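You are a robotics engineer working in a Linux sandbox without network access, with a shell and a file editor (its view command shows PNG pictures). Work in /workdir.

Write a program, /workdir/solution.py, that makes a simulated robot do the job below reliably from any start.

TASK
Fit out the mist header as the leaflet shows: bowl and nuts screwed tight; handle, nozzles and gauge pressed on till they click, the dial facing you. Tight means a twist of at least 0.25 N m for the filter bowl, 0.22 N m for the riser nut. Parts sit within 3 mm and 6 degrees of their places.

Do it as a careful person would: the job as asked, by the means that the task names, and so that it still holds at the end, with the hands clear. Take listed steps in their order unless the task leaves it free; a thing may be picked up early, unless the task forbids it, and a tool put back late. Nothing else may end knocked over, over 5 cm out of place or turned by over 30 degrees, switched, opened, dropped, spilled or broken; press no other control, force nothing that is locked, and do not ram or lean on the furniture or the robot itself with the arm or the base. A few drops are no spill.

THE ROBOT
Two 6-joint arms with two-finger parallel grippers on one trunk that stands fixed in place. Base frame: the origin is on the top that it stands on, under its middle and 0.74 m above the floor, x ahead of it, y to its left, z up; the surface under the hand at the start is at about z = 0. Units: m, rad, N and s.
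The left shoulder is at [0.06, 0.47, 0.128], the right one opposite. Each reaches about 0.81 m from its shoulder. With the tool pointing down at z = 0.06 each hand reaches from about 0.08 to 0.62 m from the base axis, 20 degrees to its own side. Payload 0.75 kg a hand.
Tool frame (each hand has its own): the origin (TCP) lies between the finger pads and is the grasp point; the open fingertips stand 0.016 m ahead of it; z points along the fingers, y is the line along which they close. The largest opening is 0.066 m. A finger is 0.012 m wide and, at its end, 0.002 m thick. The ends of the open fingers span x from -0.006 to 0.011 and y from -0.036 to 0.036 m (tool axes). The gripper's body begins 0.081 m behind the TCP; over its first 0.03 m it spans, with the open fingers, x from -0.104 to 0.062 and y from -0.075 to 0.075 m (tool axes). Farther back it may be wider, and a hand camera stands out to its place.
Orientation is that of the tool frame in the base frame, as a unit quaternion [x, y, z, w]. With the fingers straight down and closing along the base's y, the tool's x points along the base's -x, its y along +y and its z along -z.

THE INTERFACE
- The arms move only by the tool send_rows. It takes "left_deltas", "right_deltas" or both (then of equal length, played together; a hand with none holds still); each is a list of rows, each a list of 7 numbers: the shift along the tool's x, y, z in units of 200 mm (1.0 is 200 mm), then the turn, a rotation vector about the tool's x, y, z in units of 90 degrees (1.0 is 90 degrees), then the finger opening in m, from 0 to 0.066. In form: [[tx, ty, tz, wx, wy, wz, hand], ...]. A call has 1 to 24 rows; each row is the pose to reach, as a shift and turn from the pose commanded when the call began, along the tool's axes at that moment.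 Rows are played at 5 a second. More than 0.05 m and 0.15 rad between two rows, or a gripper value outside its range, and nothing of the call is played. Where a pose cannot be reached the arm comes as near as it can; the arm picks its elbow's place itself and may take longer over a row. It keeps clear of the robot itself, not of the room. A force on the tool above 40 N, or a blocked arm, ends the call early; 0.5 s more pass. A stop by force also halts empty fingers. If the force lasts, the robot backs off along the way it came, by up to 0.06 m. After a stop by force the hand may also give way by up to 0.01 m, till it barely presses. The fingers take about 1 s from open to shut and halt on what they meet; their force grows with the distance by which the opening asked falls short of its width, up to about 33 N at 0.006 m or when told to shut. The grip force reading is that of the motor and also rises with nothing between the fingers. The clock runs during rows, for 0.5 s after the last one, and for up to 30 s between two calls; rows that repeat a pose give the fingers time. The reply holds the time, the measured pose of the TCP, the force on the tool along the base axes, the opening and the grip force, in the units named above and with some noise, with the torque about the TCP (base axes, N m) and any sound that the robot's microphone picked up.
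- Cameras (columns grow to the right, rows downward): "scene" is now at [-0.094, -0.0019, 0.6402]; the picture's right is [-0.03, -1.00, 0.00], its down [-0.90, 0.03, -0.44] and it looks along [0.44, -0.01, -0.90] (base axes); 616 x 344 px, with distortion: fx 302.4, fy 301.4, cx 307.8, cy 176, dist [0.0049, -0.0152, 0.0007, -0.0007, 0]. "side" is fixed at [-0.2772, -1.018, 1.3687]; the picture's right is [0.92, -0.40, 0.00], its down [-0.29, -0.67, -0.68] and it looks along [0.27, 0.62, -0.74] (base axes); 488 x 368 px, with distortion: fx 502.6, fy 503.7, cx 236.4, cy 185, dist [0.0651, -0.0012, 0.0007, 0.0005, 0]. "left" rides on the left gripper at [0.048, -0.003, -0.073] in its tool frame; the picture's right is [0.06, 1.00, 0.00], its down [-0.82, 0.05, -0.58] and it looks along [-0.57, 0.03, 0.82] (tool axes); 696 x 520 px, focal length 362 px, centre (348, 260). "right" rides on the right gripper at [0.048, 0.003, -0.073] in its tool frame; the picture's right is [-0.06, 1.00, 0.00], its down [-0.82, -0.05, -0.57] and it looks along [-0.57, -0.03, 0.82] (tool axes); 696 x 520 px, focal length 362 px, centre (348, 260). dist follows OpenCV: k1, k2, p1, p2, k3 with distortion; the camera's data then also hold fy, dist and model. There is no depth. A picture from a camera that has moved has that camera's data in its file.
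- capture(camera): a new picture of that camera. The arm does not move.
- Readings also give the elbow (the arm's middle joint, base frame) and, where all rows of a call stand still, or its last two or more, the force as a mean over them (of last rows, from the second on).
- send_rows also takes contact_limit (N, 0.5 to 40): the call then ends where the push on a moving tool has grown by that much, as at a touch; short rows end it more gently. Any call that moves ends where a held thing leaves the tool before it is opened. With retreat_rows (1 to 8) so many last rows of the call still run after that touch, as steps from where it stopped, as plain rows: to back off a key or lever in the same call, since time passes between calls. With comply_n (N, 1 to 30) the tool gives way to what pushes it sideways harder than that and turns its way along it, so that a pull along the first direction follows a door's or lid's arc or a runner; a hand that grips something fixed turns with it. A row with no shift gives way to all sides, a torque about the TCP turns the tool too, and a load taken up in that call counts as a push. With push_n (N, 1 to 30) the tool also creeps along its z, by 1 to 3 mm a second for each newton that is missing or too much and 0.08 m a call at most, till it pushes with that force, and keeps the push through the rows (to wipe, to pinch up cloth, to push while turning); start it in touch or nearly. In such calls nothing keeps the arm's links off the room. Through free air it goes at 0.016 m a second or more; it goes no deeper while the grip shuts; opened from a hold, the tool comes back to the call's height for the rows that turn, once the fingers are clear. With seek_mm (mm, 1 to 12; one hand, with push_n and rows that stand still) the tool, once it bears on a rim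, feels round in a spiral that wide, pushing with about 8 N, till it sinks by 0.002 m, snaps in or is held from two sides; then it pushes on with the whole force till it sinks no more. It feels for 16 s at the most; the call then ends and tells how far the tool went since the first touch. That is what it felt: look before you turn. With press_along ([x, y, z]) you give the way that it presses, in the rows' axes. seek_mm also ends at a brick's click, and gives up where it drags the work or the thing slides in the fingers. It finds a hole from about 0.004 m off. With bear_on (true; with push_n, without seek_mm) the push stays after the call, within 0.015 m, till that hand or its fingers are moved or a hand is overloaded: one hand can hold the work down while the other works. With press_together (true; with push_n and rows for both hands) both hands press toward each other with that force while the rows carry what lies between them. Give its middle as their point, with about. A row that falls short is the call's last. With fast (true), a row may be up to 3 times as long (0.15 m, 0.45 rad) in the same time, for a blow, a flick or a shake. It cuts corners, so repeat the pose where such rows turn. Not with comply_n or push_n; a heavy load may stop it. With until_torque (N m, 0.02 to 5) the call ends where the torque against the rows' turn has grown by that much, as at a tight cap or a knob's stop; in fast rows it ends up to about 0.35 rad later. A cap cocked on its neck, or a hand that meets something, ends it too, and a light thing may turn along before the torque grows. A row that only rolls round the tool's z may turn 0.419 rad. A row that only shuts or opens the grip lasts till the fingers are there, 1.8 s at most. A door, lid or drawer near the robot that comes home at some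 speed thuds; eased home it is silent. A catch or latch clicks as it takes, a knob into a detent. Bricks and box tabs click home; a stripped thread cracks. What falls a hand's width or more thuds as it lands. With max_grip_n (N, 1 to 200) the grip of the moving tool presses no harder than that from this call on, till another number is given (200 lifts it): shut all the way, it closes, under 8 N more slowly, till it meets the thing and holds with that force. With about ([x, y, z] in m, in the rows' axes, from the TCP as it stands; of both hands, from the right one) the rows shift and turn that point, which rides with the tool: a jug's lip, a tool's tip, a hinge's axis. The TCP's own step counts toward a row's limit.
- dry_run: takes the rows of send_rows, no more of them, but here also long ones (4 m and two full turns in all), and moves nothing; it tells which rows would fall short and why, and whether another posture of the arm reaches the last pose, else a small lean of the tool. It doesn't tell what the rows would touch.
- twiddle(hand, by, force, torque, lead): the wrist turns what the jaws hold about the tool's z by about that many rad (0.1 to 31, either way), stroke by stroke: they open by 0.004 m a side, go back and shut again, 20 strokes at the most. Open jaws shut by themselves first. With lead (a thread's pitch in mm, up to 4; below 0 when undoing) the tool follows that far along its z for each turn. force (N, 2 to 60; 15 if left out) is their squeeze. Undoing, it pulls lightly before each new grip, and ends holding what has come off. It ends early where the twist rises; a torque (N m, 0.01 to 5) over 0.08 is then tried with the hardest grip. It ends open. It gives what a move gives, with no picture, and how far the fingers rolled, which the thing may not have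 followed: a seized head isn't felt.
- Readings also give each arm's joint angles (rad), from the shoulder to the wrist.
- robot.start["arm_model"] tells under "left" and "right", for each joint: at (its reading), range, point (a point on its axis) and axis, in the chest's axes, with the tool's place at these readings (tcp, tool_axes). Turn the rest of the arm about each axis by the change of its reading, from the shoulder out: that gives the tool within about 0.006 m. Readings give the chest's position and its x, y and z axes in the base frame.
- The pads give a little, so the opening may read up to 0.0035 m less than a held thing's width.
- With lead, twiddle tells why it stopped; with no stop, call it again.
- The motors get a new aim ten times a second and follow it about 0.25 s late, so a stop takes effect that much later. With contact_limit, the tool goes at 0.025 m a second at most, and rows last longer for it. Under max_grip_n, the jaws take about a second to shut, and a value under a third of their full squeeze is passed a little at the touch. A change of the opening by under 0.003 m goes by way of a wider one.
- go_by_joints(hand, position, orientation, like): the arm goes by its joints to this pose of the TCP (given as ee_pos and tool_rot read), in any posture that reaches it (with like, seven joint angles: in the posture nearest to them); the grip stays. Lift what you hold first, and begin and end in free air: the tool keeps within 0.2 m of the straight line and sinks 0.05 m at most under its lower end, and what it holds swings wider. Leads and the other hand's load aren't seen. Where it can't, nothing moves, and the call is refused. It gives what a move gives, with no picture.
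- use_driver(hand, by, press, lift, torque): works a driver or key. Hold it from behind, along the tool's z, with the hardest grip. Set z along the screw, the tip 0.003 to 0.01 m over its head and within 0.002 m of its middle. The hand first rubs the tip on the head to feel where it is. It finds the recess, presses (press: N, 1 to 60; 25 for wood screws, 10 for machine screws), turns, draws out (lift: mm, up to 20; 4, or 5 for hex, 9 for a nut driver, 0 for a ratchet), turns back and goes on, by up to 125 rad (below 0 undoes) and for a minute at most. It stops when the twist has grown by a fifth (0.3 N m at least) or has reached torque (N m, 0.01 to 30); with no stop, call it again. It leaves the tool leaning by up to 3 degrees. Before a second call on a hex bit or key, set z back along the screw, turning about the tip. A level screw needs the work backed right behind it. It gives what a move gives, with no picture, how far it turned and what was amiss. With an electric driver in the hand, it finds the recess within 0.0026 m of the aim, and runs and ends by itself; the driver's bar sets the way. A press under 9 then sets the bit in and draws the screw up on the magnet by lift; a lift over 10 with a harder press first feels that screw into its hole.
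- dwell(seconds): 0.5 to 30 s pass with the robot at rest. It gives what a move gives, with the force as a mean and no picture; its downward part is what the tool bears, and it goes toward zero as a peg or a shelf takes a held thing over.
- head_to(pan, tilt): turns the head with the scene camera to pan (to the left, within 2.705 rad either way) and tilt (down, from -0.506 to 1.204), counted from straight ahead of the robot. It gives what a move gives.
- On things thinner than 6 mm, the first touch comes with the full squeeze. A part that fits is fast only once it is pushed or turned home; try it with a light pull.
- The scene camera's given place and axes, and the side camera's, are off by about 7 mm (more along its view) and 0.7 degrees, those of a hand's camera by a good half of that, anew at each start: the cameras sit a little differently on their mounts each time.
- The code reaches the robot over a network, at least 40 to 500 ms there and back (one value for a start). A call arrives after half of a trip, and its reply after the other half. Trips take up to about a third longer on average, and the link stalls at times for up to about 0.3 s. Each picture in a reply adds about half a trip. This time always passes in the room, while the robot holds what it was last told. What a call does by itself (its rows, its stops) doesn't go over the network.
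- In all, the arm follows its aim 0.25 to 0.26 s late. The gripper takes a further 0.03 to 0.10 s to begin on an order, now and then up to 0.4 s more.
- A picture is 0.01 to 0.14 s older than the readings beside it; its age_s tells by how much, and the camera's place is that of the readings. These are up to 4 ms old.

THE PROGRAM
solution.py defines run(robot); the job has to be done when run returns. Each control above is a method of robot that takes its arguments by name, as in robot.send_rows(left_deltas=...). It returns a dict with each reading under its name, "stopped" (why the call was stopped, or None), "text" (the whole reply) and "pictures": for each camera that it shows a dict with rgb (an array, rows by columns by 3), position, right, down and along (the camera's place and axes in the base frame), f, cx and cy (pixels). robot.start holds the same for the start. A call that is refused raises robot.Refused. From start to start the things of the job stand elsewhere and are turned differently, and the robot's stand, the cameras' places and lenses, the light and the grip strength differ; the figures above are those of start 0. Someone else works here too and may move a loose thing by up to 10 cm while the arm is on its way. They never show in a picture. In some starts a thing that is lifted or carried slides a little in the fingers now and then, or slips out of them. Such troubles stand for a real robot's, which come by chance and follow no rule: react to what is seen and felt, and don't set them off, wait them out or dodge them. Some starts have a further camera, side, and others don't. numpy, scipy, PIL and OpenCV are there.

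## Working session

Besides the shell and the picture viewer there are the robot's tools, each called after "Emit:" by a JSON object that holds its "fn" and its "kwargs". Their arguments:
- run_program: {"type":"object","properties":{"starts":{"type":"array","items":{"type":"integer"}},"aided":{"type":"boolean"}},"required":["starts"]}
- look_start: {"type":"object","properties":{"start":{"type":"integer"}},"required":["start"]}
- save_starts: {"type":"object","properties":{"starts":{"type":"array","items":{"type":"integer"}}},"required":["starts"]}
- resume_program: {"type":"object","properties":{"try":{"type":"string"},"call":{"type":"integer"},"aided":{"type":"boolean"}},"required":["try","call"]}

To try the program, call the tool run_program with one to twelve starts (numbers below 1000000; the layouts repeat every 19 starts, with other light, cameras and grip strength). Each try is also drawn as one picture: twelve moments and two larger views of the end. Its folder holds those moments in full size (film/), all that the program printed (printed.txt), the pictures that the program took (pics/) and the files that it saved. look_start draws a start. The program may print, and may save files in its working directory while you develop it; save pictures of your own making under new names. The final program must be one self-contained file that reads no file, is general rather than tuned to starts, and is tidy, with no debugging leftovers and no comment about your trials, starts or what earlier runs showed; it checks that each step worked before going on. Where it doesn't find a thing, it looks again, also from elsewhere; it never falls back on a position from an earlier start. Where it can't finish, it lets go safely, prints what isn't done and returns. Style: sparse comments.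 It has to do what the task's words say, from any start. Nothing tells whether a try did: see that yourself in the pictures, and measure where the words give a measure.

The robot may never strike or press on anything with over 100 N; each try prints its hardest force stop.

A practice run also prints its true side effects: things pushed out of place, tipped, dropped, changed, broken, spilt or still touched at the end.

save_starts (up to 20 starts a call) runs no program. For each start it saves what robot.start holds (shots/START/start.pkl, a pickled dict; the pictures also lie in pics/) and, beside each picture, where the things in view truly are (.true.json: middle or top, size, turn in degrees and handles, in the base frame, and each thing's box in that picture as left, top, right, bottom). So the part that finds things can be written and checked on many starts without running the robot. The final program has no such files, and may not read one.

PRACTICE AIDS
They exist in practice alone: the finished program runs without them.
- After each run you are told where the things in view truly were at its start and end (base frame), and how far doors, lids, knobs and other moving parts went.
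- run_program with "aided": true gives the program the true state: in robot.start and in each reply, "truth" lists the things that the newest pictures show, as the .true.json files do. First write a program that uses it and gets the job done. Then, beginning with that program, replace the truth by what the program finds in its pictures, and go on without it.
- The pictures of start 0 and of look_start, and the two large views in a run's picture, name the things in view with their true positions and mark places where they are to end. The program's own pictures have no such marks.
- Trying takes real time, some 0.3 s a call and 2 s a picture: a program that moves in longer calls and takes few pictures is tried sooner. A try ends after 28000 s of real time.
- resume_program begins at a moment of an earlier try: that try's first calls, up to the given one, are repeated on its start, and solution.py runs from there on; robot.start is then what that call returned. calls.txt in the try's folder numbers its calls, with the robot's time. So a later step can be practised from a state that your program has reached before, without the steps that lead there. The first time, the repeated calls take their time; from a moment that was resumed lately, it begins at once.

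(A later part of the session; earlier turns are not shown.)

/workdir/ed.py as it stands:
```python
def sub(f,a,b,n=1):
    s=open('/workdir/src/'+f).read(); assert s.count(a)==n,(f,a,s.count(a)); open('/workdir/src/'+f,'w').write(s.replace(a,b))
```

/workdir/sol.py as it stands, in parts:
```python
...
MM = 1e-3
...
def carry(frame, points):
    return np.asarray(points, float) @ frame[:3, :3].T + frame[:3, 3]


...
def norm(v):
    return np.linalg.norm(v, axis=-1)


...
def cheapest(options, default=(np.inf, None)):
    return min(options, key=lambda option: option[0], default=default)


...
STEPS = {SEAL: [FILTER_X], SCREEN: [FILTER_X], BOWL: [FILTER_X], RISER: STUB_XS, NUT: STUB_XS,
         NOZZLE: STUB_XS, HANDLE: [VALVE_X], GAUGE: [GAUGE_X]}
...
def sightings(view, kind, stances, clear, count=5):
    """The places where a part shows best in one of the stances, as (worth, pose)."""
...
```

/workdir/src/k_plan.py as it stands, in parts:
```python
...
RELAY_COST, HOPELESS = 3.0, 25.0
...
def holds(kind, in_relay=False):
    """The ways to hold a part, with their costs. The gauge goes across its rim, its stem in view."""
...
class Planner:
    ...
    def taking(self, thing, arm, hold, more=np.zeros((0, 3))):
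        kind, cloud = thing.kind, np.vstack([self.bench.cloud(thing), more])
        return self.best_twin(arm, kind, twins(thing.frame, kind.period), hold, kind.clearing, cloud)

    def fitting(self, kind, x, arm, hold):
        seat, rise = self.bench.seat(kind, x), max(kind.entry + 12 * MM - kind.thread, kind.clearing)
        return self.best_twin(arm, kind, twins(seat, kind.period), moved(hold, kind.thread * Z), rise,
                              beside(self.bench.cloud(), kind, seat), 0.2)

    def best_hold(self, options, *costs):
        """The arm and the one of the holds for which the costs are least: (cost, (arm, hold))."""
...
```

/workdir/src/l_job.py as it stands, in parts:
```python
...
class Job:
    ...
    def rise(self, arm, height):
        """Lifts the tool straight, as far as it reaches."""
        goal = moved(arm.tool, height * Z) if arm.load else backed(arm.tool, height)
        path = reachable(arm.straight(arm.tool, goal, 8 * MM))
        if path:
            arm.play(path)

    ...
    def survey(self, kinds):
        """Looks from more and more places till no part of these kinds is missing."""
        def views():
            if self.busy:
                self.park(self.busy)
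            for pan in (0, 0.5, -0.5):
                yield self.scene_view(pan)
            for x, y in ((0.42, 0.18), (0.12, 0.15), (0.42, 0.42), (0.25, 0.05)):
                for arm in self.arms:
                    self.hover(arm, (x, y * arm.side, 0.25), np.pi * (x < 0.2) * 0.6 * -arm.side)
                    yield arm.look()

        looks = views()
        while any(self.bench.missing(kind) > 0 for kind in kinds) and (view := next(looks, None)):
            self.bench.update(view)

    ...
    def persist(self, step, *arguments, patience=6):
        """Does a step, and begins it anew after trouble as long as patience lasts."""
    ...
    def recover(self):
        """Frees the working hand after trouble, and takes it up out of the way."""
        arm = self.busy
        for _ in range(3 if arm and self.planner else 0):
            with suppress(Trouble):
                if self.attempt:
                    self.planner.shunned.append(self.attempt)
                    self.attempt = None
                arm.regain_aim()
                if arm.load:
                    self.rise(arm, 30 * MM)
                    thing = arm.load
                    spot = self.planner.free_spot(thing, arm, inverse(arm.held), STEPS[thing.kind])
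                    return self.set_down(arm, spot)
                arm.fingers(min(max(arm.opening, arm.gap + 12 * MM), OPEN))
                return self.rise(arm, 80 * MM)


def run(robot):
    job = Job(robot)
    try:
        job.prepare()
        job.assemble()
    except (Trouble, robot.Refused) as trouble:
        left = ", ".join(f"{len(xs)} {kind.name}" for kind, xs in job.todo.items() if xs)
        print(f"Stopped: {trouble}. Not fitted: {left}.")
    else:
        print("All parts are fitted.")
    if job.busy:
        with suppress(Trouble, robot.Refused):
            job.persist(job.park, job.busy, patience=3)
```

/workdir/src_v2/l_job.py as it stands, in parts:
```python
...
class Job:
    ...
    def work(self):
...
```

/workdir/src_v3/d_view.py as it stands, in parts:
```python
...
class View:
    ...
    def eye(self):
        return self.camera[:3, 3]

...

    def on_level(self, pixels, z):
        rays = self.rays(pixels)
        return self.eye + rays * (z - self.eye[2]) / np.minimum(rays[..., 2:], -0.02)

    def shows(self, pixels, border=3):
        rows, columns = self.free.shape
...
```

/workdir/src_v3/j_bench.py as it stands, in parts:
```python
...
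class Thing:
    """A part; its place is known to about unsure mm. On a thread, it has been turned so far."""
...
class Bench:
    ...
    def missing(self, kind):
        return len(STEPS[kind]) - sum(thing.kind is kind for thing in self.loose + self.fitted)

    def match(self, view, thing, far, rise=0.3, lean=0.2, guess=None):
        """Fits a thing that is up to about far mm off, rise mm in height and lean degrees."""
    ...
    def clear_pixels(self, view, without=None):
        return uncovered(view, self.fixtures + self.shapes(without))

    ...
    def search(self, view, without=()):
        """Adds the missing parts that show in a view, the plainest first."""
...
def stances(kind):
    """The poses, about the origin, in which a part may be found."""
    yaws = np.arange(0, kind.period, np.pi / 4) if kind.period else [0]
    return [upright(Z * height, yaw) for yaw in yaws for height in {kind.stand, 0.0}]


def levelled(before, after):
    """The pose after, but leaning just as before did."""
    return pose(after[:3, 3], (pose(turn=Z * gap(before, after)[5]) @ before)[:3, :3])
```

```bash
cd /workdir && cat src/j_bench.py src/k_plan.py; cat dev.py
```

```text
# ---------------------------------------------------------------- what is on the bench

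class Thing:
    """A part; its place is known to about unsure mm. On a thread, it has been turned so far."""

    def __init__(self, kind, frame, unsure=2.0):
        self.kind, self.frame, self.unsure, self.turned = kind, frame, unsure, 0.0

    @property
    def shape(self):
        return self.kind.shape.at(self.frame)

    @property
    def cloud(self):
        return carry(self.frame, self.kind.cloud)


class Bench:
    """The header, the parts that are loose or fitted, and the stands that parts wait on."""

    def __init__(self, header, leaflet):
        self.header = header
        self.fixtures = HEADER.at(header) + BODY + LEAFLET.at(leaflet)
        self.fixed = self.fixtures.cloud(16 * MM)
        self.loose, self.fitted, self.stands = [], [], {}

    def shapes(self, without=None):
        return joined(thing.shape for thing in self.loose + self.fitted if thing is not without)

    def cloud(self, without=None):
        things = [thing.cloud for thing in self.loose + self.fitted if thing is not without]
        return np.vstack([self.fixed, *self.stands.values(), *things])

    def seat(self, kind, x):
        return self.header @ pose((x * MM, 0, kind.seat))

    def missing(self, kind):
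        return len(STEPS[kind]) - sum(thing.kind is kind for thing in self.loose + self.fitted)

    def match(self, view, thing, far, rise=0.3, lean=0.2, guess=None):
        """Fits a thing that is up to about far mm off, rise mm in height and lean degrees."""
        kind, guess = thing.kind, thing.frame if guess is None else guess
        around = self.fixtures + self.shapes(thing)
        stand = post(30, -8, 14, "wood") if kind is RISER and guess[2, 3] < 0.02 else Shape()
        scale = view.f * MM / norm(guess[:3, 3] - view.eye)
        return fit(view, lambda frame: outline(view, kind.shape.at(frame), around + stand.at(frame), 2 + (scale > 1)),
                   guess, doubt(upright(guess[:3, 3]), (far, far, rise), (lean, lean, 20 if kind.period else 0.01)),
                   search=int(min(1.5 * far * scale, 40)), reaches=(8, 5, 3, 2, 2) if scale > 1 else (4, 3, 2, 2))

    def clear_pixels(self, view, without=None):
        return uncovered(view, self.fixtures + self.shapes(without))

    def check(self, view, thing, rise=0.3):
        """Updates a loose thing from a view, and forgets it where it is plainly gone."""
        clear = self.clear_pixels(view, thing)
        pixels = view.project(thing.cloud[None])
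        if lookup(view.free.astype(np.float32), pixels).mean() < 0.5:
            return False
        guesses = [thing.frame]
        if thing.kind.stand and thing.unsure > 6:
            guesses = [pose((*thing.frame[:2, 3], z), thing.frame[:3, :3]) for z in (thing.kind.stand, 0)]
        found = max((self.match(view, thing, max(thing.unsure, 6), rise, guess=guess) for guess in guesses),
                    key=lambda option: option.share + 5 * option.frame[2, 3])
        likeness = resemblance(view, thing.kind.shape.at(found.frame), np.zeros((1, 3)), clear)[0]
        hidden = lookup(clear, pixels).mean() < 0.8
        if found.good(0.25, 12) and likeness > 0.4 or hidden and found.good(0.55, 15):
            unsure = 20 * norm(found.frame[:3, 3] - view.eye) + view.unsure
            if unsure < thing.unsure + 3 or norm(gap(thing.frame, found.frame)[:3]) > 2 * unsure * MM:
                thing.frame, thing.unsure = levelled(thing.frame, found.frame), unsure
            return True
        if not hidden and likeness < 0.3:
            self.loose.remove(thing)
        return False

    def search(self, view, without=()):
        """Adds the missing parts that show in a view, the plainest first."""
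        clear, options = self.clear_pixels(view), []
        for kind in STEPS:
            if self.missing(kind) > (kind in without):
                for _, frame in sightings(view, kind, stances(kind), clear):
                    found = self.match(view, Thing(kind, frame), 4)
                    options.append((found.share * (1 - 10 * (kind.stand - frame[2, 3])), Thing(kind, levelled(frame, found.frame), 10 + view.unsure)))
        while options:
            options = [(share, thing) for share, thing in options if self.missing(thing.kind) > (thing.kind in without)
                       and all(norm(thing.frame[:2, 3] - other.frame[:2, 3]) > 0.8 * (thing.kind.radius + other.kind.radius)
                               for other in self.loose)]
            worth = [share * resemblance(view, thing.shape, np.zeros((1, 3)), clear)[0] for share, thing in options]
            if max(worth, default=0) < 0.27:
                break
            self.loose.append(options.pop(np.argmax(worth))[1])
            clear = self.clear_pixels(view)
        self.note_rest(view)
        self.note_block(view)

    def update(self, view, sought=None):
        """Takes in a view; the thing sought is forgotten unless it shows."""
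        for thing in list(self.loose):
            if norm(thing.frame[:3, 3] - view.eye) < 0.42 or view.unsure:
                if not self.check(view, thing) and thing is sought and thing in self.loose:
                    self.loose.remove(thing)
        self.search(view)

    def on_stand(self, kind):
        return [thing.frame[:3, 3] * (1, 1, 0) for thing in self.loose
                if thing.kind is kind and abs(thing.frame[2, 3] - kind.stand) < 4 * MM]

    def note_rest(self, view):
        """The seal waits on two rails; which way they run shows through it from close by."""
        for at in self.on_stand(SEAL):
            rest = post(52, 0, 6, "wood").at(upright(at))
            run = np.arange(-18, 18.1, 0.5) * MM
            patch = np.stack(np.meshgrid(run, run, [0.0], indexing="ij"), -1)[:, :, 0]
            pixels = view.project(at + SEAL.stand * Z + patch)
            if norm(at - view.eye) < 0.3 and view.shows(pixels).all():
                across = np.dot((1, 1j), np.reshape(np.gradient(lookup(view.tones[..., 0], pixels)), (2, -1)))
                doubled = across[norm(patch).ravel() < 17 * MM] ** 2
                width = 21 if abs(doubled.sum()) > 0.4 * abs(doubled).sum() else 42
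                rest += block((-width, -42, 0), (width, 42, 18), "wood").at(upright(at, np.angle(doubled.sum()) / 2))
            elif SEAL in self.stands and norm(self.stands[SEAL][:, :2].mean(0) - at[:2]) < 20 * MM:
                return
            self.stands[SEAL] = rest.cloud(7 * MM)

    def note_block(self, view):
        """The risers wait in a block that has a spare hole at its long end."""
        risers = self.on_stand(RISER)
        if len(risers) == 3 and RISER not in self.stands:
            middle = np.mean(risers, 0)
            way = unit(max(risers, key=lambda at: norm(at - middle)) - middle)
            holes = middle + 22 * MM * Z + np.array([[way], [-way]]) * np.linspace(0.108, 0.122, 9)[:, None]
            dark = (1 - view.likeness(PAINT["wood"])) * self.clear_pixels(view)
            way = way * (1, -1)[lookup(dark, view.project(holes)).max(1).argmax()]
            self.stands[RISER] = block((-70, -30, 0), (140, 30, 22), "wood").at(
                upright(middle, np.arctan2(way[1], way[0]))).cloud(12 * MM)


def stances(kind):
    """The poses, about the origin, in which a part may be found."""
    yaws = np.arange(0, kind.period, np.pi / 4) if kind.period else [0]
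    return [upright(Z * height, yaw) for yaw in yaws for height in {kind.stand, 0.0}]


def levelled(before, after):
    """The pose after, but leaning just as before did."""
    return pose(after[:3, 3], (pose(turn=Z * gap(before, after)[5]) @ before)[:3, :3])


# ---------------------------------------------------------------- planning

DOWN = np.diag([-1.0, 1.0, -1.0])
PAD_X = 2 * MM
TILTS = np.array([0, 7, -7, 14, -14, 21, -21, 28, -28]) * DEG
RELAY_COST, HOPELESS = 3.0, 25.0
HAND = gripper(50 * MM).cloud(20 * MM)


def grasp(kind, yaw, tilt, roll=0.0):
    """The tool's pose in a part's frame; with tilt above zero the camera's side is the lower."""
    return (upright(Z * kind.grip, yaw) @ pose(turn=X * roll) @ pose(turn=-Y * tilt)
            @ pose(turn=DOWN) @ pose((-PAD_X, 0, -kind.ahead)))


def turning(kind, yaw, tilt):
    """The grasp to turn a part with: higher than for carrying, so that the gripper passes over the risers."""
    return moved(grasp(kind, yaw, tilt), 4 * MM * Z)


def backed(tool, distance):
    """The tool's pose so far up, along the fingers' pads."""
    return moved(tool, distance * unit(Z - tool[2, 1] * tool[:3, 1]))


def twins(frame, period):
    """The poses in which a part looks the same."""
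    return [frame @ pose(turn=Z * yaw) for yaw in np.arange(0, 6.28, period or 15 * DEG)]


def room(body, tool, cloud):
    """How far each solid of body, carried by the tool, keeps from the cloud and the bench."""
    near = carry(inverse(tool), cloud[norm(cloud - carry(tool, -0.08 * Z)) < 0.19])
    frames = tool @ body.frames
    above = frames[:, 2, 3] - (np.abs(frames[:, 2, :3]) * body.halves).sum(1) + 4 * MM
    return np.minimum(body.distances(near).min(1, initial=0.1), above)


def crowding(rooms):
    """The cost of passing things that closely; the gripper's body wants more room than its fingers."""
    scale = np.where(np.arange(len(rooms)) < 7, 7 * MM, 3 * MM)
    return np.exp(-np.maximum(rooms, -0.01) / scale).max() * 5 + 20 * (rooms.min() < 0)


def near_body(arm, joints):
    """The cost of a posture close to the robot's body, which it keeps off by its own readings."""
    tool = arm.chain.forward(joints)
    if min(norm(tool[:2, 3]), norm(tool[:2, 3] - arm.chain.shoulder[:2])) > 0.22:
        return 0.0
    return 4 * np.exp(-max(BODY.distances(carry(tool, HAND)).min(), -0.01) / (9 * MM))


def strain(arm, tools):
    """The cost of the postures for these poses and of the way down to them; infinite if out of reach."""
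    cost = 0.0
    if norm(tools[0][:2, 3]) < 0.22:
        way = (arm.solve(pulled_in(arm.chain, moved(tools[0], up * Z), 0.585), rounds=1) for up in (0.1, 0.2, 0.28))
        cost = max((near_body(arm, joints) for joints in way if joints is not None), default=0.0)
    for tool in tools:
        joints = arm.solve(tool, 0.1, rounds=1)
        if joints is None:
            return np.inf
        cost = max(cost, (np.exp(-(joints[2] - 0.25) / 0.15) + np.exp(-(joints[4] - 0.3) / 0.2)
                          + np.exp((joints[2] - 2.6) / 0.1) + 0.1 * (joints[5] / 2) ** 2 + near_body(arm, joints)))
    return cost


def beside(cloud, kind, seat):
    """The cloud without what a part sits on or over."""
    local = carry(inverse(seat), cloud)
    return cloud[(norm(local[:, :2]) > 0.03) | (local[:, 2] > kind.height)]


def leaning(angle):
    return 0.5 * (angle / (14 * DEG)) ** 2


def holds(kind, in_relay=False):
    """The ways to hold a part, with their costs. The gauge goes across its rim, its stem in view."""
    if kind is GAUGE:
        return [(leaning(tilt - 12 * DEG) + 0.6 * leaning(roll) + 1.2 * (yaw < 0), grasp(kind, yaw, tilt, roll))
                for yaw, tilt, roll in product((np.pi / 2, -np.pi / 2), TILTS, TILTS)]
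    shifts = [(0.0, 0 * Z)]
    if kind is SEAL:
        shifts += [(1.8, 5 * MM * Z)]
    if kind is HANDLE and in_relay:
        shifts += [(0.9, 18 * MM * X), (0.9, -18 * MM * X)]
    return [(cost + leaning(tilt), pose(shift) @ grasp(kind, 0, tilt))
            for (cost, shift), tilt in product(shifts, TILTS)]


class Move:
    """One carry: arm takes the thing, seen as frame, with hold; it goes to the place x or to spot."""

    def __init__(self, arm, thing, frame, hold, x=None, spot=None):
        self.arm, self.thing, self.frame, self.hold, self.x, self.spot = arm, thing, frame, hold, x, spot


class Planner:
    """Chooses parts, arms and grasps, and shuns tool poses that have given trouble."""

    def __init__(self, bench, arms):
        self.bench, self.arms, self.shunned = bench, arms, []

    def qualms(self, arm, tool):
        misses = [gap(tool, other) for hand, other in self.shunned if hand is arm]
        return sum(np.exp(-(norm(miss[:2]) / 0.04) ** 2) * (1 + 2 * np.exp(-(norm(miss[3:]) / 0.6) ** 2))
                   for miss in misses)

    def best_twin(self, arm, kind, frames, hold, rise, cloud, facing=0.0):
        """The cheapest of frames to hold a part at, and up to rise above: (cost, frame)."""
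        body, options = gripper(kind.opening), []
        for frame in frames:
            tool = frame @ hold
            cost = self.qualms(arm, tool) + facing * (1 + tool[0, 0])
            options.append((cost + strain(arm, [tool, moved(tool, rise * Z)]), frame))
        best = (np.inf, None)
        for cost, frame in sorted(options, key=lambda option: option[0]):
            if cost >= best[0]:
                break
            tool = frame @ hold
            cost += max(crowding(room(body, passed, cloud))
                        for passed in (tool, backed(tool, rise / 2), backed(tool, rise), moved(tool, rise * Z)))
            best = cheapest([best, (cost, frame)])
        return best

    def taking(self, thing, arm, hold, more=np.zeros((0, 3))):
        kind, cloud = thing.kind, np.vstack([self.bench.cloud(thing), more])
        return self.best_twin(arm, kind, twins(thing.frame, kind.period), hold, kind.clearing, cloud)

    def fitting(self, kind, x, arm, hold):
        seat, rise = self.bench.seat(kind, x), max(kind.entry + 12 * MM - kind.thread, kind.clearing)
        return self.best_twin(arm, kind, twins(seat, kind.period), moved(hold, kind.thread * Z), rise,
                              beside(self.bench.cloud(), kind, seat), 0.2)

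    def best_hold(self, options, *costs):
        """The arm and the one of the holds for which the costs are least: (cost, (arm, hold))."""
        best = (np.inf, None)
        for cost, hold in sorted(options, key=lambda option: option[0]):
            for arm in self.arms:
                total = cost
                for price in costs:
                    total += price(arm, hold)[0] if total < best[0] else 0
                best = cheapest([best, (total, (arm, hold))])
        return best

    def next_move(self, kind, xs):
        """The next carry toward filling the places xs: straight there, or to a spot on the way."""
        things = [thing for thing in self.bench.loose if thing.kind is kind]
        taking = {thing: remembered(partial(self.taking, thing)) for thing in things}
        fitting = {x: remembered(partial(self.fitting, kind, x)) for x in xs}

        @lru_cache(None)
        def way(thing, x):
            direct, choice = self.best_hold(holds(kind), taking[thing], fitting[x])
            if direct < RELAY_COST:
                return direct, choice
            halves = self.best_hold(holds(thing.kind, True), taking[thing])[0] + self.best_hold(holds(kind), fitting[x])[0]
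            return cheapest([(direct, choice), (halves + RELAY_COST, None)])

        pairings = [list(zip(some, order)) for some in permutations(things, min(len(things), len(xs)))
                    for order in permutations(xs, len(some))]
        pairs = min(pairings, key=lambda pairs: sum(min(way(*pair)[0], 100) for pair in pairs))
        thing, x = min(pairs, key=lambda pair: way(*pair)[0])
        cost, choice = way(thing, x)
        if cost > HOPELESS:
            raise Trouble(f"there is no room to handle the {kind.name}")
        if choice is None:
            return self.relay(thing, [x])
        return Move(choice[0], thing, taking[thing](*choice)[1], choice[1], x=x)

    def relay(self, thing, xs):
        cost, choice = self.best_hold(holds(thing.kind, True), partial(self.taking, thing))
        if cost > HOPELESS:
            raise Trouble(f"there is no room to take the {thing.kind.name}")
        arm, hold = choice
        return Move(arm, thing, self.taking(thing, arm, hold)[1], hold, spot=self.free_spot(thing, arm, hold, xs))

    def hemmed_in(self, thing):
        """Whether the parts that are fitted before a thing would leave little room to take it."""
        earlier = list(STEPS)[:list(STEPS).index(thing.kind) + 1]
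        more = np.vstack([carry(self.bench.seat(kind, x), kind.cloud) for kind in earlier for x in STEPS[kind]])
        if norm(more[:, :2] - thing.frame[:2, 3]).min() > 0.13:
            return False
        now, later = (self.best_hold(holds(thing.kind, True), partial(self.taking, thing, more=cloud))[0]
                      for cloud in (more[:0], more))
        return now < HOPELESS and later > now + RELAY_COST

    def free_spot(self, thing, arm, hold, xs):
        """A pose on the open bench where arm can stand a thing, on its way to one of the places xs."""
        kind, cloud, options = thing.kind, self.bench.cloud(thing), []
        taker = min((self.best_hold(holds(kind), partial(self.fitting, kind, x)) for x in xs),
                    key=lambda option: option[0])[1]
        taker, next_hold = taker or (arm, hold)
        for at in GRID[35:130:6, 55:260:6].reshape(-1, 3):
            tool = upright(at) @ grasp(kind, 0, 0)
            far = max(norm(hand.chain.wrist(tool)) for hand in (arm, taker))
            free = norm(cloud[:, :2] - at[:2]).min() - kind.radius
            if far < 0.6 and free > 12 * MM and carry(inverse(self.bench.header), at)[1] < -0.1:
                cost = np.exp((far - 0.57) / 0.02) + 3 * np.exp(-free / 0.02) + np.exp((0.14 - norm(at)) / 0.03)
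                options.append((cost, upright(at)))
        best = (np.inf, None)
        for cost, spot in sorted(options, key=lambda option: option[0])[:8]:
            for frame in twins(spot, 30 * DEG) if kind.period else [spot]:
                put, goal = self.best_twin(arm, kind, twins(frame, kind.period), hold, kind.clearing, cloud)
                take = self.best_twin(taker, kind, twins(frame, kind.period), next_hold, kind.clearing, cloud)[0]
                best = cheapest([best, (cost + put + min(take, 10), goal)])
        if best[0] > HOPELESS:
            raise Trouble(f"there is no free spot for the {kind.name}")
        return best[1]

    def stroke(self, kind, seat):
        """The best way to turn a part: arm, tilt, the yaws about seat to turn between, and one to come in at."""
        body, cloud = gripper(kind.width + 10 * MM), beside(self.bench.cloud(), kind, seat)
        yaws, best = np.arange(128) * np.pi / 32, (np.inf, None)

        def roll(arm, tool):
            joints = [arm.solve(moved(tool, up * Z), 0.08, rounds=2) for up in (-2 * MM, kind.travel)]
            if any(angles is None for angles in joints) or crowding(room(body, tool, cloud)) > 3.3:
                return np.nan
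            return joints[0][5]

        for tilt, arm in product(TILTS, self.arms):
            lean = leaning(tilt)
            if lean + 0.5 > best[0]:
                break
            rolls = np.tile([roll(arm, seat @ turning(kind, yaw, tilt)) for yaw in yaws[:64]], 2)
            for run in np.split(yaws, np.flatnonzero(~(np.abs(np.diff(rolls)) < 1)) + 1):
                if len(run) > 3:
                    tools = [(yaw, seat @ turning(kind, yaw, tilt)) for yaw in run[::2]]
                    entering, yaw = cheapest([
                        (strain(arm, [moved(tool, (kind.entry + 12 * MM) * Z)]) + self.qualms(arm, tool)
                         + crowding(room(body, tool, cloud)), yaw) for yaw, tool in tools])
                    cost = lean + 3 / (run[-1] - run[0]) + 0.3 * entering
                    best = cheapest([best, (cost, (arm, tilt, run[0], run[-1], yaw))])
        if best[1] is None:
            raise Trouble(f"there is no room to turn the {kind.name}")
        return best[1]


def remembered(price):
    known = {}

    def recall(arm, hold):
        key = (arm, hold.tobytes())
        if key not in known:
            known[key] = price(arm, hold)
        return known[key]
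    return recall


def reachable(path):
    return list(takewhile(lambda joints: joints is not None, path))


def route(arm, goal, cloud):
    """A path to goal that goes up, over and down, well clear of things."""
    start, body = arm.tool, gripper(max(arm.opening, arm.gap))
    if arm.load:
        body += arm.load.kind.shape.at(arm.held)

    def over(end, height, reach):
        rise = height - end[2, 3]
        return pulled_in(arm.chain, moved(end, Z * rise), max(
            reach, norm(arm.chain.wrist(end)) - 0.3 * rise - 0.585 + reach))

    best, lowest = (np.inf, None), max(start[2, 3], goal[2, 3])
    for reach in (0.585, 0.5, 0.4):
        for height in np.arange(lowest, max(lowest + 0.01, 0.33), 0.03):
            if best[0] < 0.01 * (height - lowest) / (10 * MM) + 0.3:
                break
            top = over(goal, height, reach)
            up = [arm.joints] + reachable(arm.straight(start, over(start, height, reach), 20 * MM))
            down = reachable([arm.solve(goal)] + arm.straight(goal, top, 15 * MM))[::-1]
            if not down:
                raise Trouble("the place is out of reach")
            across, down = sweep(arm.chain, up[-1], down[0]), down[1:]
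            cost = 0.01 * (len(up) + len(across) + len(down))
            for joints in across + up + down:
                if cost < best[0]:
                    tool = arm.true_pose(joints)
                    away = min(norm(tool[:3, 3] - end[:3, 3]) for end in (start, goal))
                    spare = room(body, tool, cloud).min()
                    cost += np.exp(-max(spare, -0.01) / min(1 * MM + 0.1 * away, 8 * MM)) * min(away / 0.02, 1) * 4
                    cost += near_body(arm, joints)
            best = cheapest([best, (cost, up[1:] + across + down)])
    return best[1]


"""dev wrapper: logs what the job does"""
import sys,traceback,time,pickle,os
import sol
from sol import *
from rec import Recorder
TN={'seal':'filter seal','screen':'filter screen','bowl':'filter bowl','riser':'riser','nut':'riser nut','nozzle':'mist nozzle','handle':'valve handle','gauge':'pressure gauge'}
def show(f): return np.r_[f[:3,3]/MM,rotvec(f)/DEG]
def d6(a,b): g=gap(a,b); return np.r_[g[:3]/MM,g[3:]/DEG]
def hook(cls,name,after=None,before=None):
    f=cls.__dict__[name]; static=isinstance(f,staticmethod); f=f.__func__ if static else f
    def g(*a,**k):
        c=before(*a,**k) if before else None
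        r=f(*a,**k)
        if after: after(r,c,*a,**k)
        return r
    setattr(cls,name,staticmethod(g) if static else g)
def install(R):
    L=R.log; fits=[]; R.views=[]
    f0=sol.fit
    def fit(*a,**k): r=f0(*a,**k); fits.append(r); del fits[:-4]; return r
    sol.fit=fit
    q=lambda f:'%.2f/%d'%(f.share,f.count)
    def tr(kind,near):
        c=[t for t in R.truth or [] if t['name']==TN[kind.name]]
        if not c: return ''
        t=min(c,key=lambda t:norm(np.array(t['centre'][:2])-near[:2,3])); return 'TRUE %s z%.0f tilt%s yaw%s'%(np.array(t['centre'][:2])*1e3,t['foot_top_z'][0]*1e3,t['tilt'],t['yaw'])
    hook(Arm,'find_self',lambda r,c,a,*x:L('self',r,q(fits[-1]),d6(c,a.tool)),lambda a,*x:a.tool)
    hook(Arm,'find_mount',lambda r,c,a,*x:L('mount',r,q(fits[-1]),show(inverse(camera_mount(a.hand))@a.mount)))
    hook(Arm,'find_load',lambda r,c,a,*x:L('load',r,q(fits[-2]),q(fits[-1]),d6(c,a.held),'gap %.1f'%(a.gap/MM),tr(a.load.kind,a.tool@a.held),'is',(a.tool@a.held)[:3,3]/MM),lambda a,*x:a.held)
    def look(v,c,a):
        if R.views: R.views[-1]['camera']=R.views[-1].pop('view').camera
        R.views.append(dict(call=len(R.calls),hand=a.hand,tool=a.tool,mount=a.mount,gap=a.gap,view=v,load=a.load and a.load.kind.name,held=a.held))
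    hook(Arm,'look',look)
    def chk(r,c,b,v,t,rise=.3):
        if rise>.5 or t not in b.loose or (not r and v.shows(v.project(t.frame[:3,3]),20)): L('check',t.kind.name,r,'kept' if t in b.loose else 'GONE',q(fits[-1]),d6(c,t.frame),t.frame[:3,3]/MM)
    hook(Bench,'check',chk,lambda b,v,t,rise=0:t.frame)
    def srch(r,c,b,*a):
        new=[t for t in b.loose if t not in c]
        if new: L('found',*['%s(%.0f,%.0f)'%(t.kind.name,*t.frame[:2,3]/MM) for t in new],'missing',[k.name for k in STEPS if b.missing(k)>0])
    hook(Bench,'search',srch,lambda b,*a:list(b.loose))
    hook(Job,'fetch',None,lambda j,m:L('=== MOVE',m.thing.kind.name,m.arm.hand,'x',m.x,'from',m.frame[:3,3]/MM,'to',m.spot is not None and m.spot[:3,3]/MM,'tilt %.0f'%(np.arcsin(-m.hold[2,0])/DEG),'yaw %.0f'%(yaw_of(m.frame@m.hold)/DEG)))
    hook(Planner,'stroke',lambda r,c,*a:L('stroke',r[0].hand,'%.0f'%(r[1]/DEG),np.array(r[2:])))
    def line(r,c,a,goal,step=.006):
        if step<.005: L('  down',d6(goal,a.tool)[:3],'foot %.1f'%((a.tool@a.held)[2,3]/MM),a.force)
    hook(Arm,'line',line)
    def play(r,c,a,path,**o):
        n=sys._getframe(2).f_code.co_name
        if n=='press': L('  press foot %.1f'%((a.tool@a.held)[2,3]/MM),a.force)
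        if n=='swing' and a.opening==0:
            l=sys._getframe(3).f_locals; tq=-a.torque@a.tool[:3,2]
            if tq>.18 or not r or norm(gap(a.true_pose(path[-1]),a.tool)[:2])>3*MM: L('  turn %.2f tq %.2f z %.2f'%(l['thing'].turned,tq,a.torque[2]),'tight',l['tight'],d6(a.true_pose(path[-1]),a.tool)[:3],a.force,'base %.2f'%np.median(l['running'] or [.1]))
    hook(Arm,'play',play)
    hook(Job,'tighten',lambda r,c,j,t,s:L('screwed %.2f'%t.turned))
    def mt(r,c,b,v,t,*a,**k):
        if sys._getframe(2).f_code.co_name=='confirm': L('confirm',t.kind.name,q(r),d6(*(f@pose(Z*t.kind.height/2) for f in(t.frame,r.frame))),tr(t.kind,t.frame))
    hook(Bench,'match',mt)
    hook(Arm,'settle',lambda r,c,a,g,w:len(R.calls)>c[0] and L('  settle',c[1],'>',d6(g,a.tool)[:3],len(R.calls)-c[0],'elbow %.2f'%a.joints[2]),lambda a,g,w:(len(R.calls),d6(g,a.tool)[:3]))
    def ck(j,*a):
        if 'ckpt' not in os.listdir('.'): os.mkdir('ckpt')
        with open('ckpt/%d.pkl'%len(R.calls),'wb') as f: P(f).dump(j)
    hook(Job,'fit_next',None,ck)
    hook(Job,'find_header',lambda r,c,j:L('header',show(j.bench.header)))
    t0=Trouble.__init__
    def tinit(s,*a,**k): t0(s,*a,**k); L('!!! TROUBLE',*a); print('trouble at call',len(R.calls),*[str(x)[:90] for x in a])
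    Trouble.__init__=tinit
class P(pickle.Pickler):
    def persistent_id(s,o): return o.name if isinstance(o,Kind) else 'ROBOT' if isinstance(o,Recorder) else None
def restore(f,R):
    class U(pickle.Unpickler):
        def persistent_load(s,i): return R if i=='ROBOT' else {k.name:k for k in STEPS}[i]
    return U(open(f,'rb')).load()
def run(robot):
    R=Recorder(robot); install(R); mode=open('/workdir/mode').read().split()
    if mode and mode[0]=='only':
        asm=Job.assemble
        def part(j):
            for k,xs in j.todo.items():
                if k.name not in mode[1:]:
                    ghosts=[Thing(k,j.bench.seat(k,x)) for x in xs]; xs.clear()
                    if k.name not in('handle','gauge'): j.bench.fixed=np.vstack([j.bench.fixed]+[g.cloud for g in ghosts])
            asm(j)
        Job.assemble=part; Job.make_room=lambda j:False
    if mode and mode[0]=='resume':
        def prep(j):
            j.__dict__.update(restore('/workdir/runs/%s/ckpt/%s.pkl'%tuple(mode[1:3]),R).__dict__); L=R.log('header',show(j.bench.header))
        Job.__init__=lambda j,r:None; Job.prepare=prep
    try: sol.run(R)
    except Exception: R.log(traceback.format_exc()); print(traceback.format_exc()[-400:])
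    import resource; R.log('cpu',time.process_time(),'mem',resource.getrusage(0).ru_maxrss//1000,'wall',{k:round(v) for k,v in R.wall.items()})
    if R.views: R.views[-1]['camera']=R.views[-1].pop('view').camera
    pickle.dump(R.views,open('views.pkl','wb')); R.save()
```

```bash
cd /workdir && grep -l on_level *.py src/*.py; python3 - <<'E'
from ed import sub
sub('d_view.py','''    def on_level(self, pixels, z):
        rays = self.rays(pixels)
        return self.eye + rays * (z - self.eye[2]) / np.minimum(rays[..., 2:], -0.02)

''','')
sub('j_bench.py','''        clear, options = self.clear_pixels(view), []
        for kind in STEPS:
            if self.missing(kind) > (kind in without):
                for _, frame in sightings(view, kind, stances(kind), clear):
                    found = self.match(view, Thing(kind, frame), 4)
                    options.append((found.share * (1 - 10 * (kind.stand - frame[2, 3])), Thing(kind, levelled(frame, found.frame), 10 + view.unsure)))
        while options:
            options = [(share, thing) for share, thing in options if self.missing(thing.kind) > (thing.kind in without)
                       and all(norm(thing.frame[:2, 3] - other.frame[:2, 3]) > 0.8 * (thing.kind.radius + other.kind.radius)
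                               for other in self.loose)]
''','''        clear, options = self.clear_pixels(view), []
        for kind in filter(self.missing, STEPS):
            for _, frame in sightings(view, kind, stances(kind), clear):
                found = self.match(view, Thing(kind, frame), 4)
                options.append((found.share * (1 - 10 * (kind.stand - frame[2, 3])),
                                Thing(kind, levelled(frame, found.frame), 10 + view.unsure)))
        while options:
            options = [(share, thing) for share, thing in options
                       if self.missing(thing.kind) and not any(map(thing.overlaps, self.loose))]
''')
sub('j_bench.py','def search(self, view, without=()):','def search(self, view):')
sub('j_bench.py','''        return len(STEPS[kind]) - sum(thing.kind is kind for thing in self.loose + self.fitted)''','''        return max(len(STEPS[kind]) - sum(thing.kind is kind for thing in self.loose + self.fitted), 0)''')
sub('j_bench.py','''        return carry(self.frame, self.kind.cloud)
''','''        return carry(self.frame, self.kind.cloud)

    def overlaps(self, other):
        return norm(self.frame[:2, 3] - other.frame[:2, 3]) <= 0.8 * (self.kind.radius + other.kind.radius)
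''')
sub('l_job.py','any(self.bench.missing(kind) > 0 for kind in kinds)','any(map(self.bench.missing, kinds))')
sub('k_plan.py','''            halves = self.best_hold(holds(thing.kind, True), taking[thing])[0] + self.best_hold(holds(kind), fitting[x])[0]
            return cheapest([(direct, choice), (halves + RELAY_COST, None)])''','''            first, second = self.best_hold(holds(kind, True), taking[thing]), self.best_hold(holds(kind), fitting[x])
            return cheapest([(direct, choice), (first[0] + second[0] + RELAY_COST, None)])''')
sub('l_job.py','''                return self.rise(arm, 80 * MM)

''','''                return self.rise(arm, 80 * MM)

    def withdraw(self):
        """Leaves both hands empty and clear of the work."""
        if self.busy:
            if self.busy.load or self.busy.opening == 0:
                self.recover()
            self.persist(self.park, self.busy, patience=3)

''')
sub('l_job.py','''    except (Trouble, robot.Refused) as trouble:''','''    except Exception as trouble:''')
sub('l_job.py','''    if job.busy:
        with suppress(Trouble, robot.Refused):
            job.persist(job.park, job.busy, patience=3)''','''    with suppress(Trouble, robot.Refused):
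        job.withdraw()''')
E
cp solution.py wrapper.txt; python3 build.py x && awk 'length>120{print FILENAME": "FNR}' solution.py; python3 -c "import solution"; grep -n "search(" src/*.py; cat wrapper.txt
```

```text
sol.py
src/d_view.py
src/j_bench.py:78:    def search(self, view):
src/j_bench.py:103:        self.search(view)
src/l_job.py:50:                return self.bench.search(view)
import sys; sys.path.insert(0,'/workdir'); from dev import run
```

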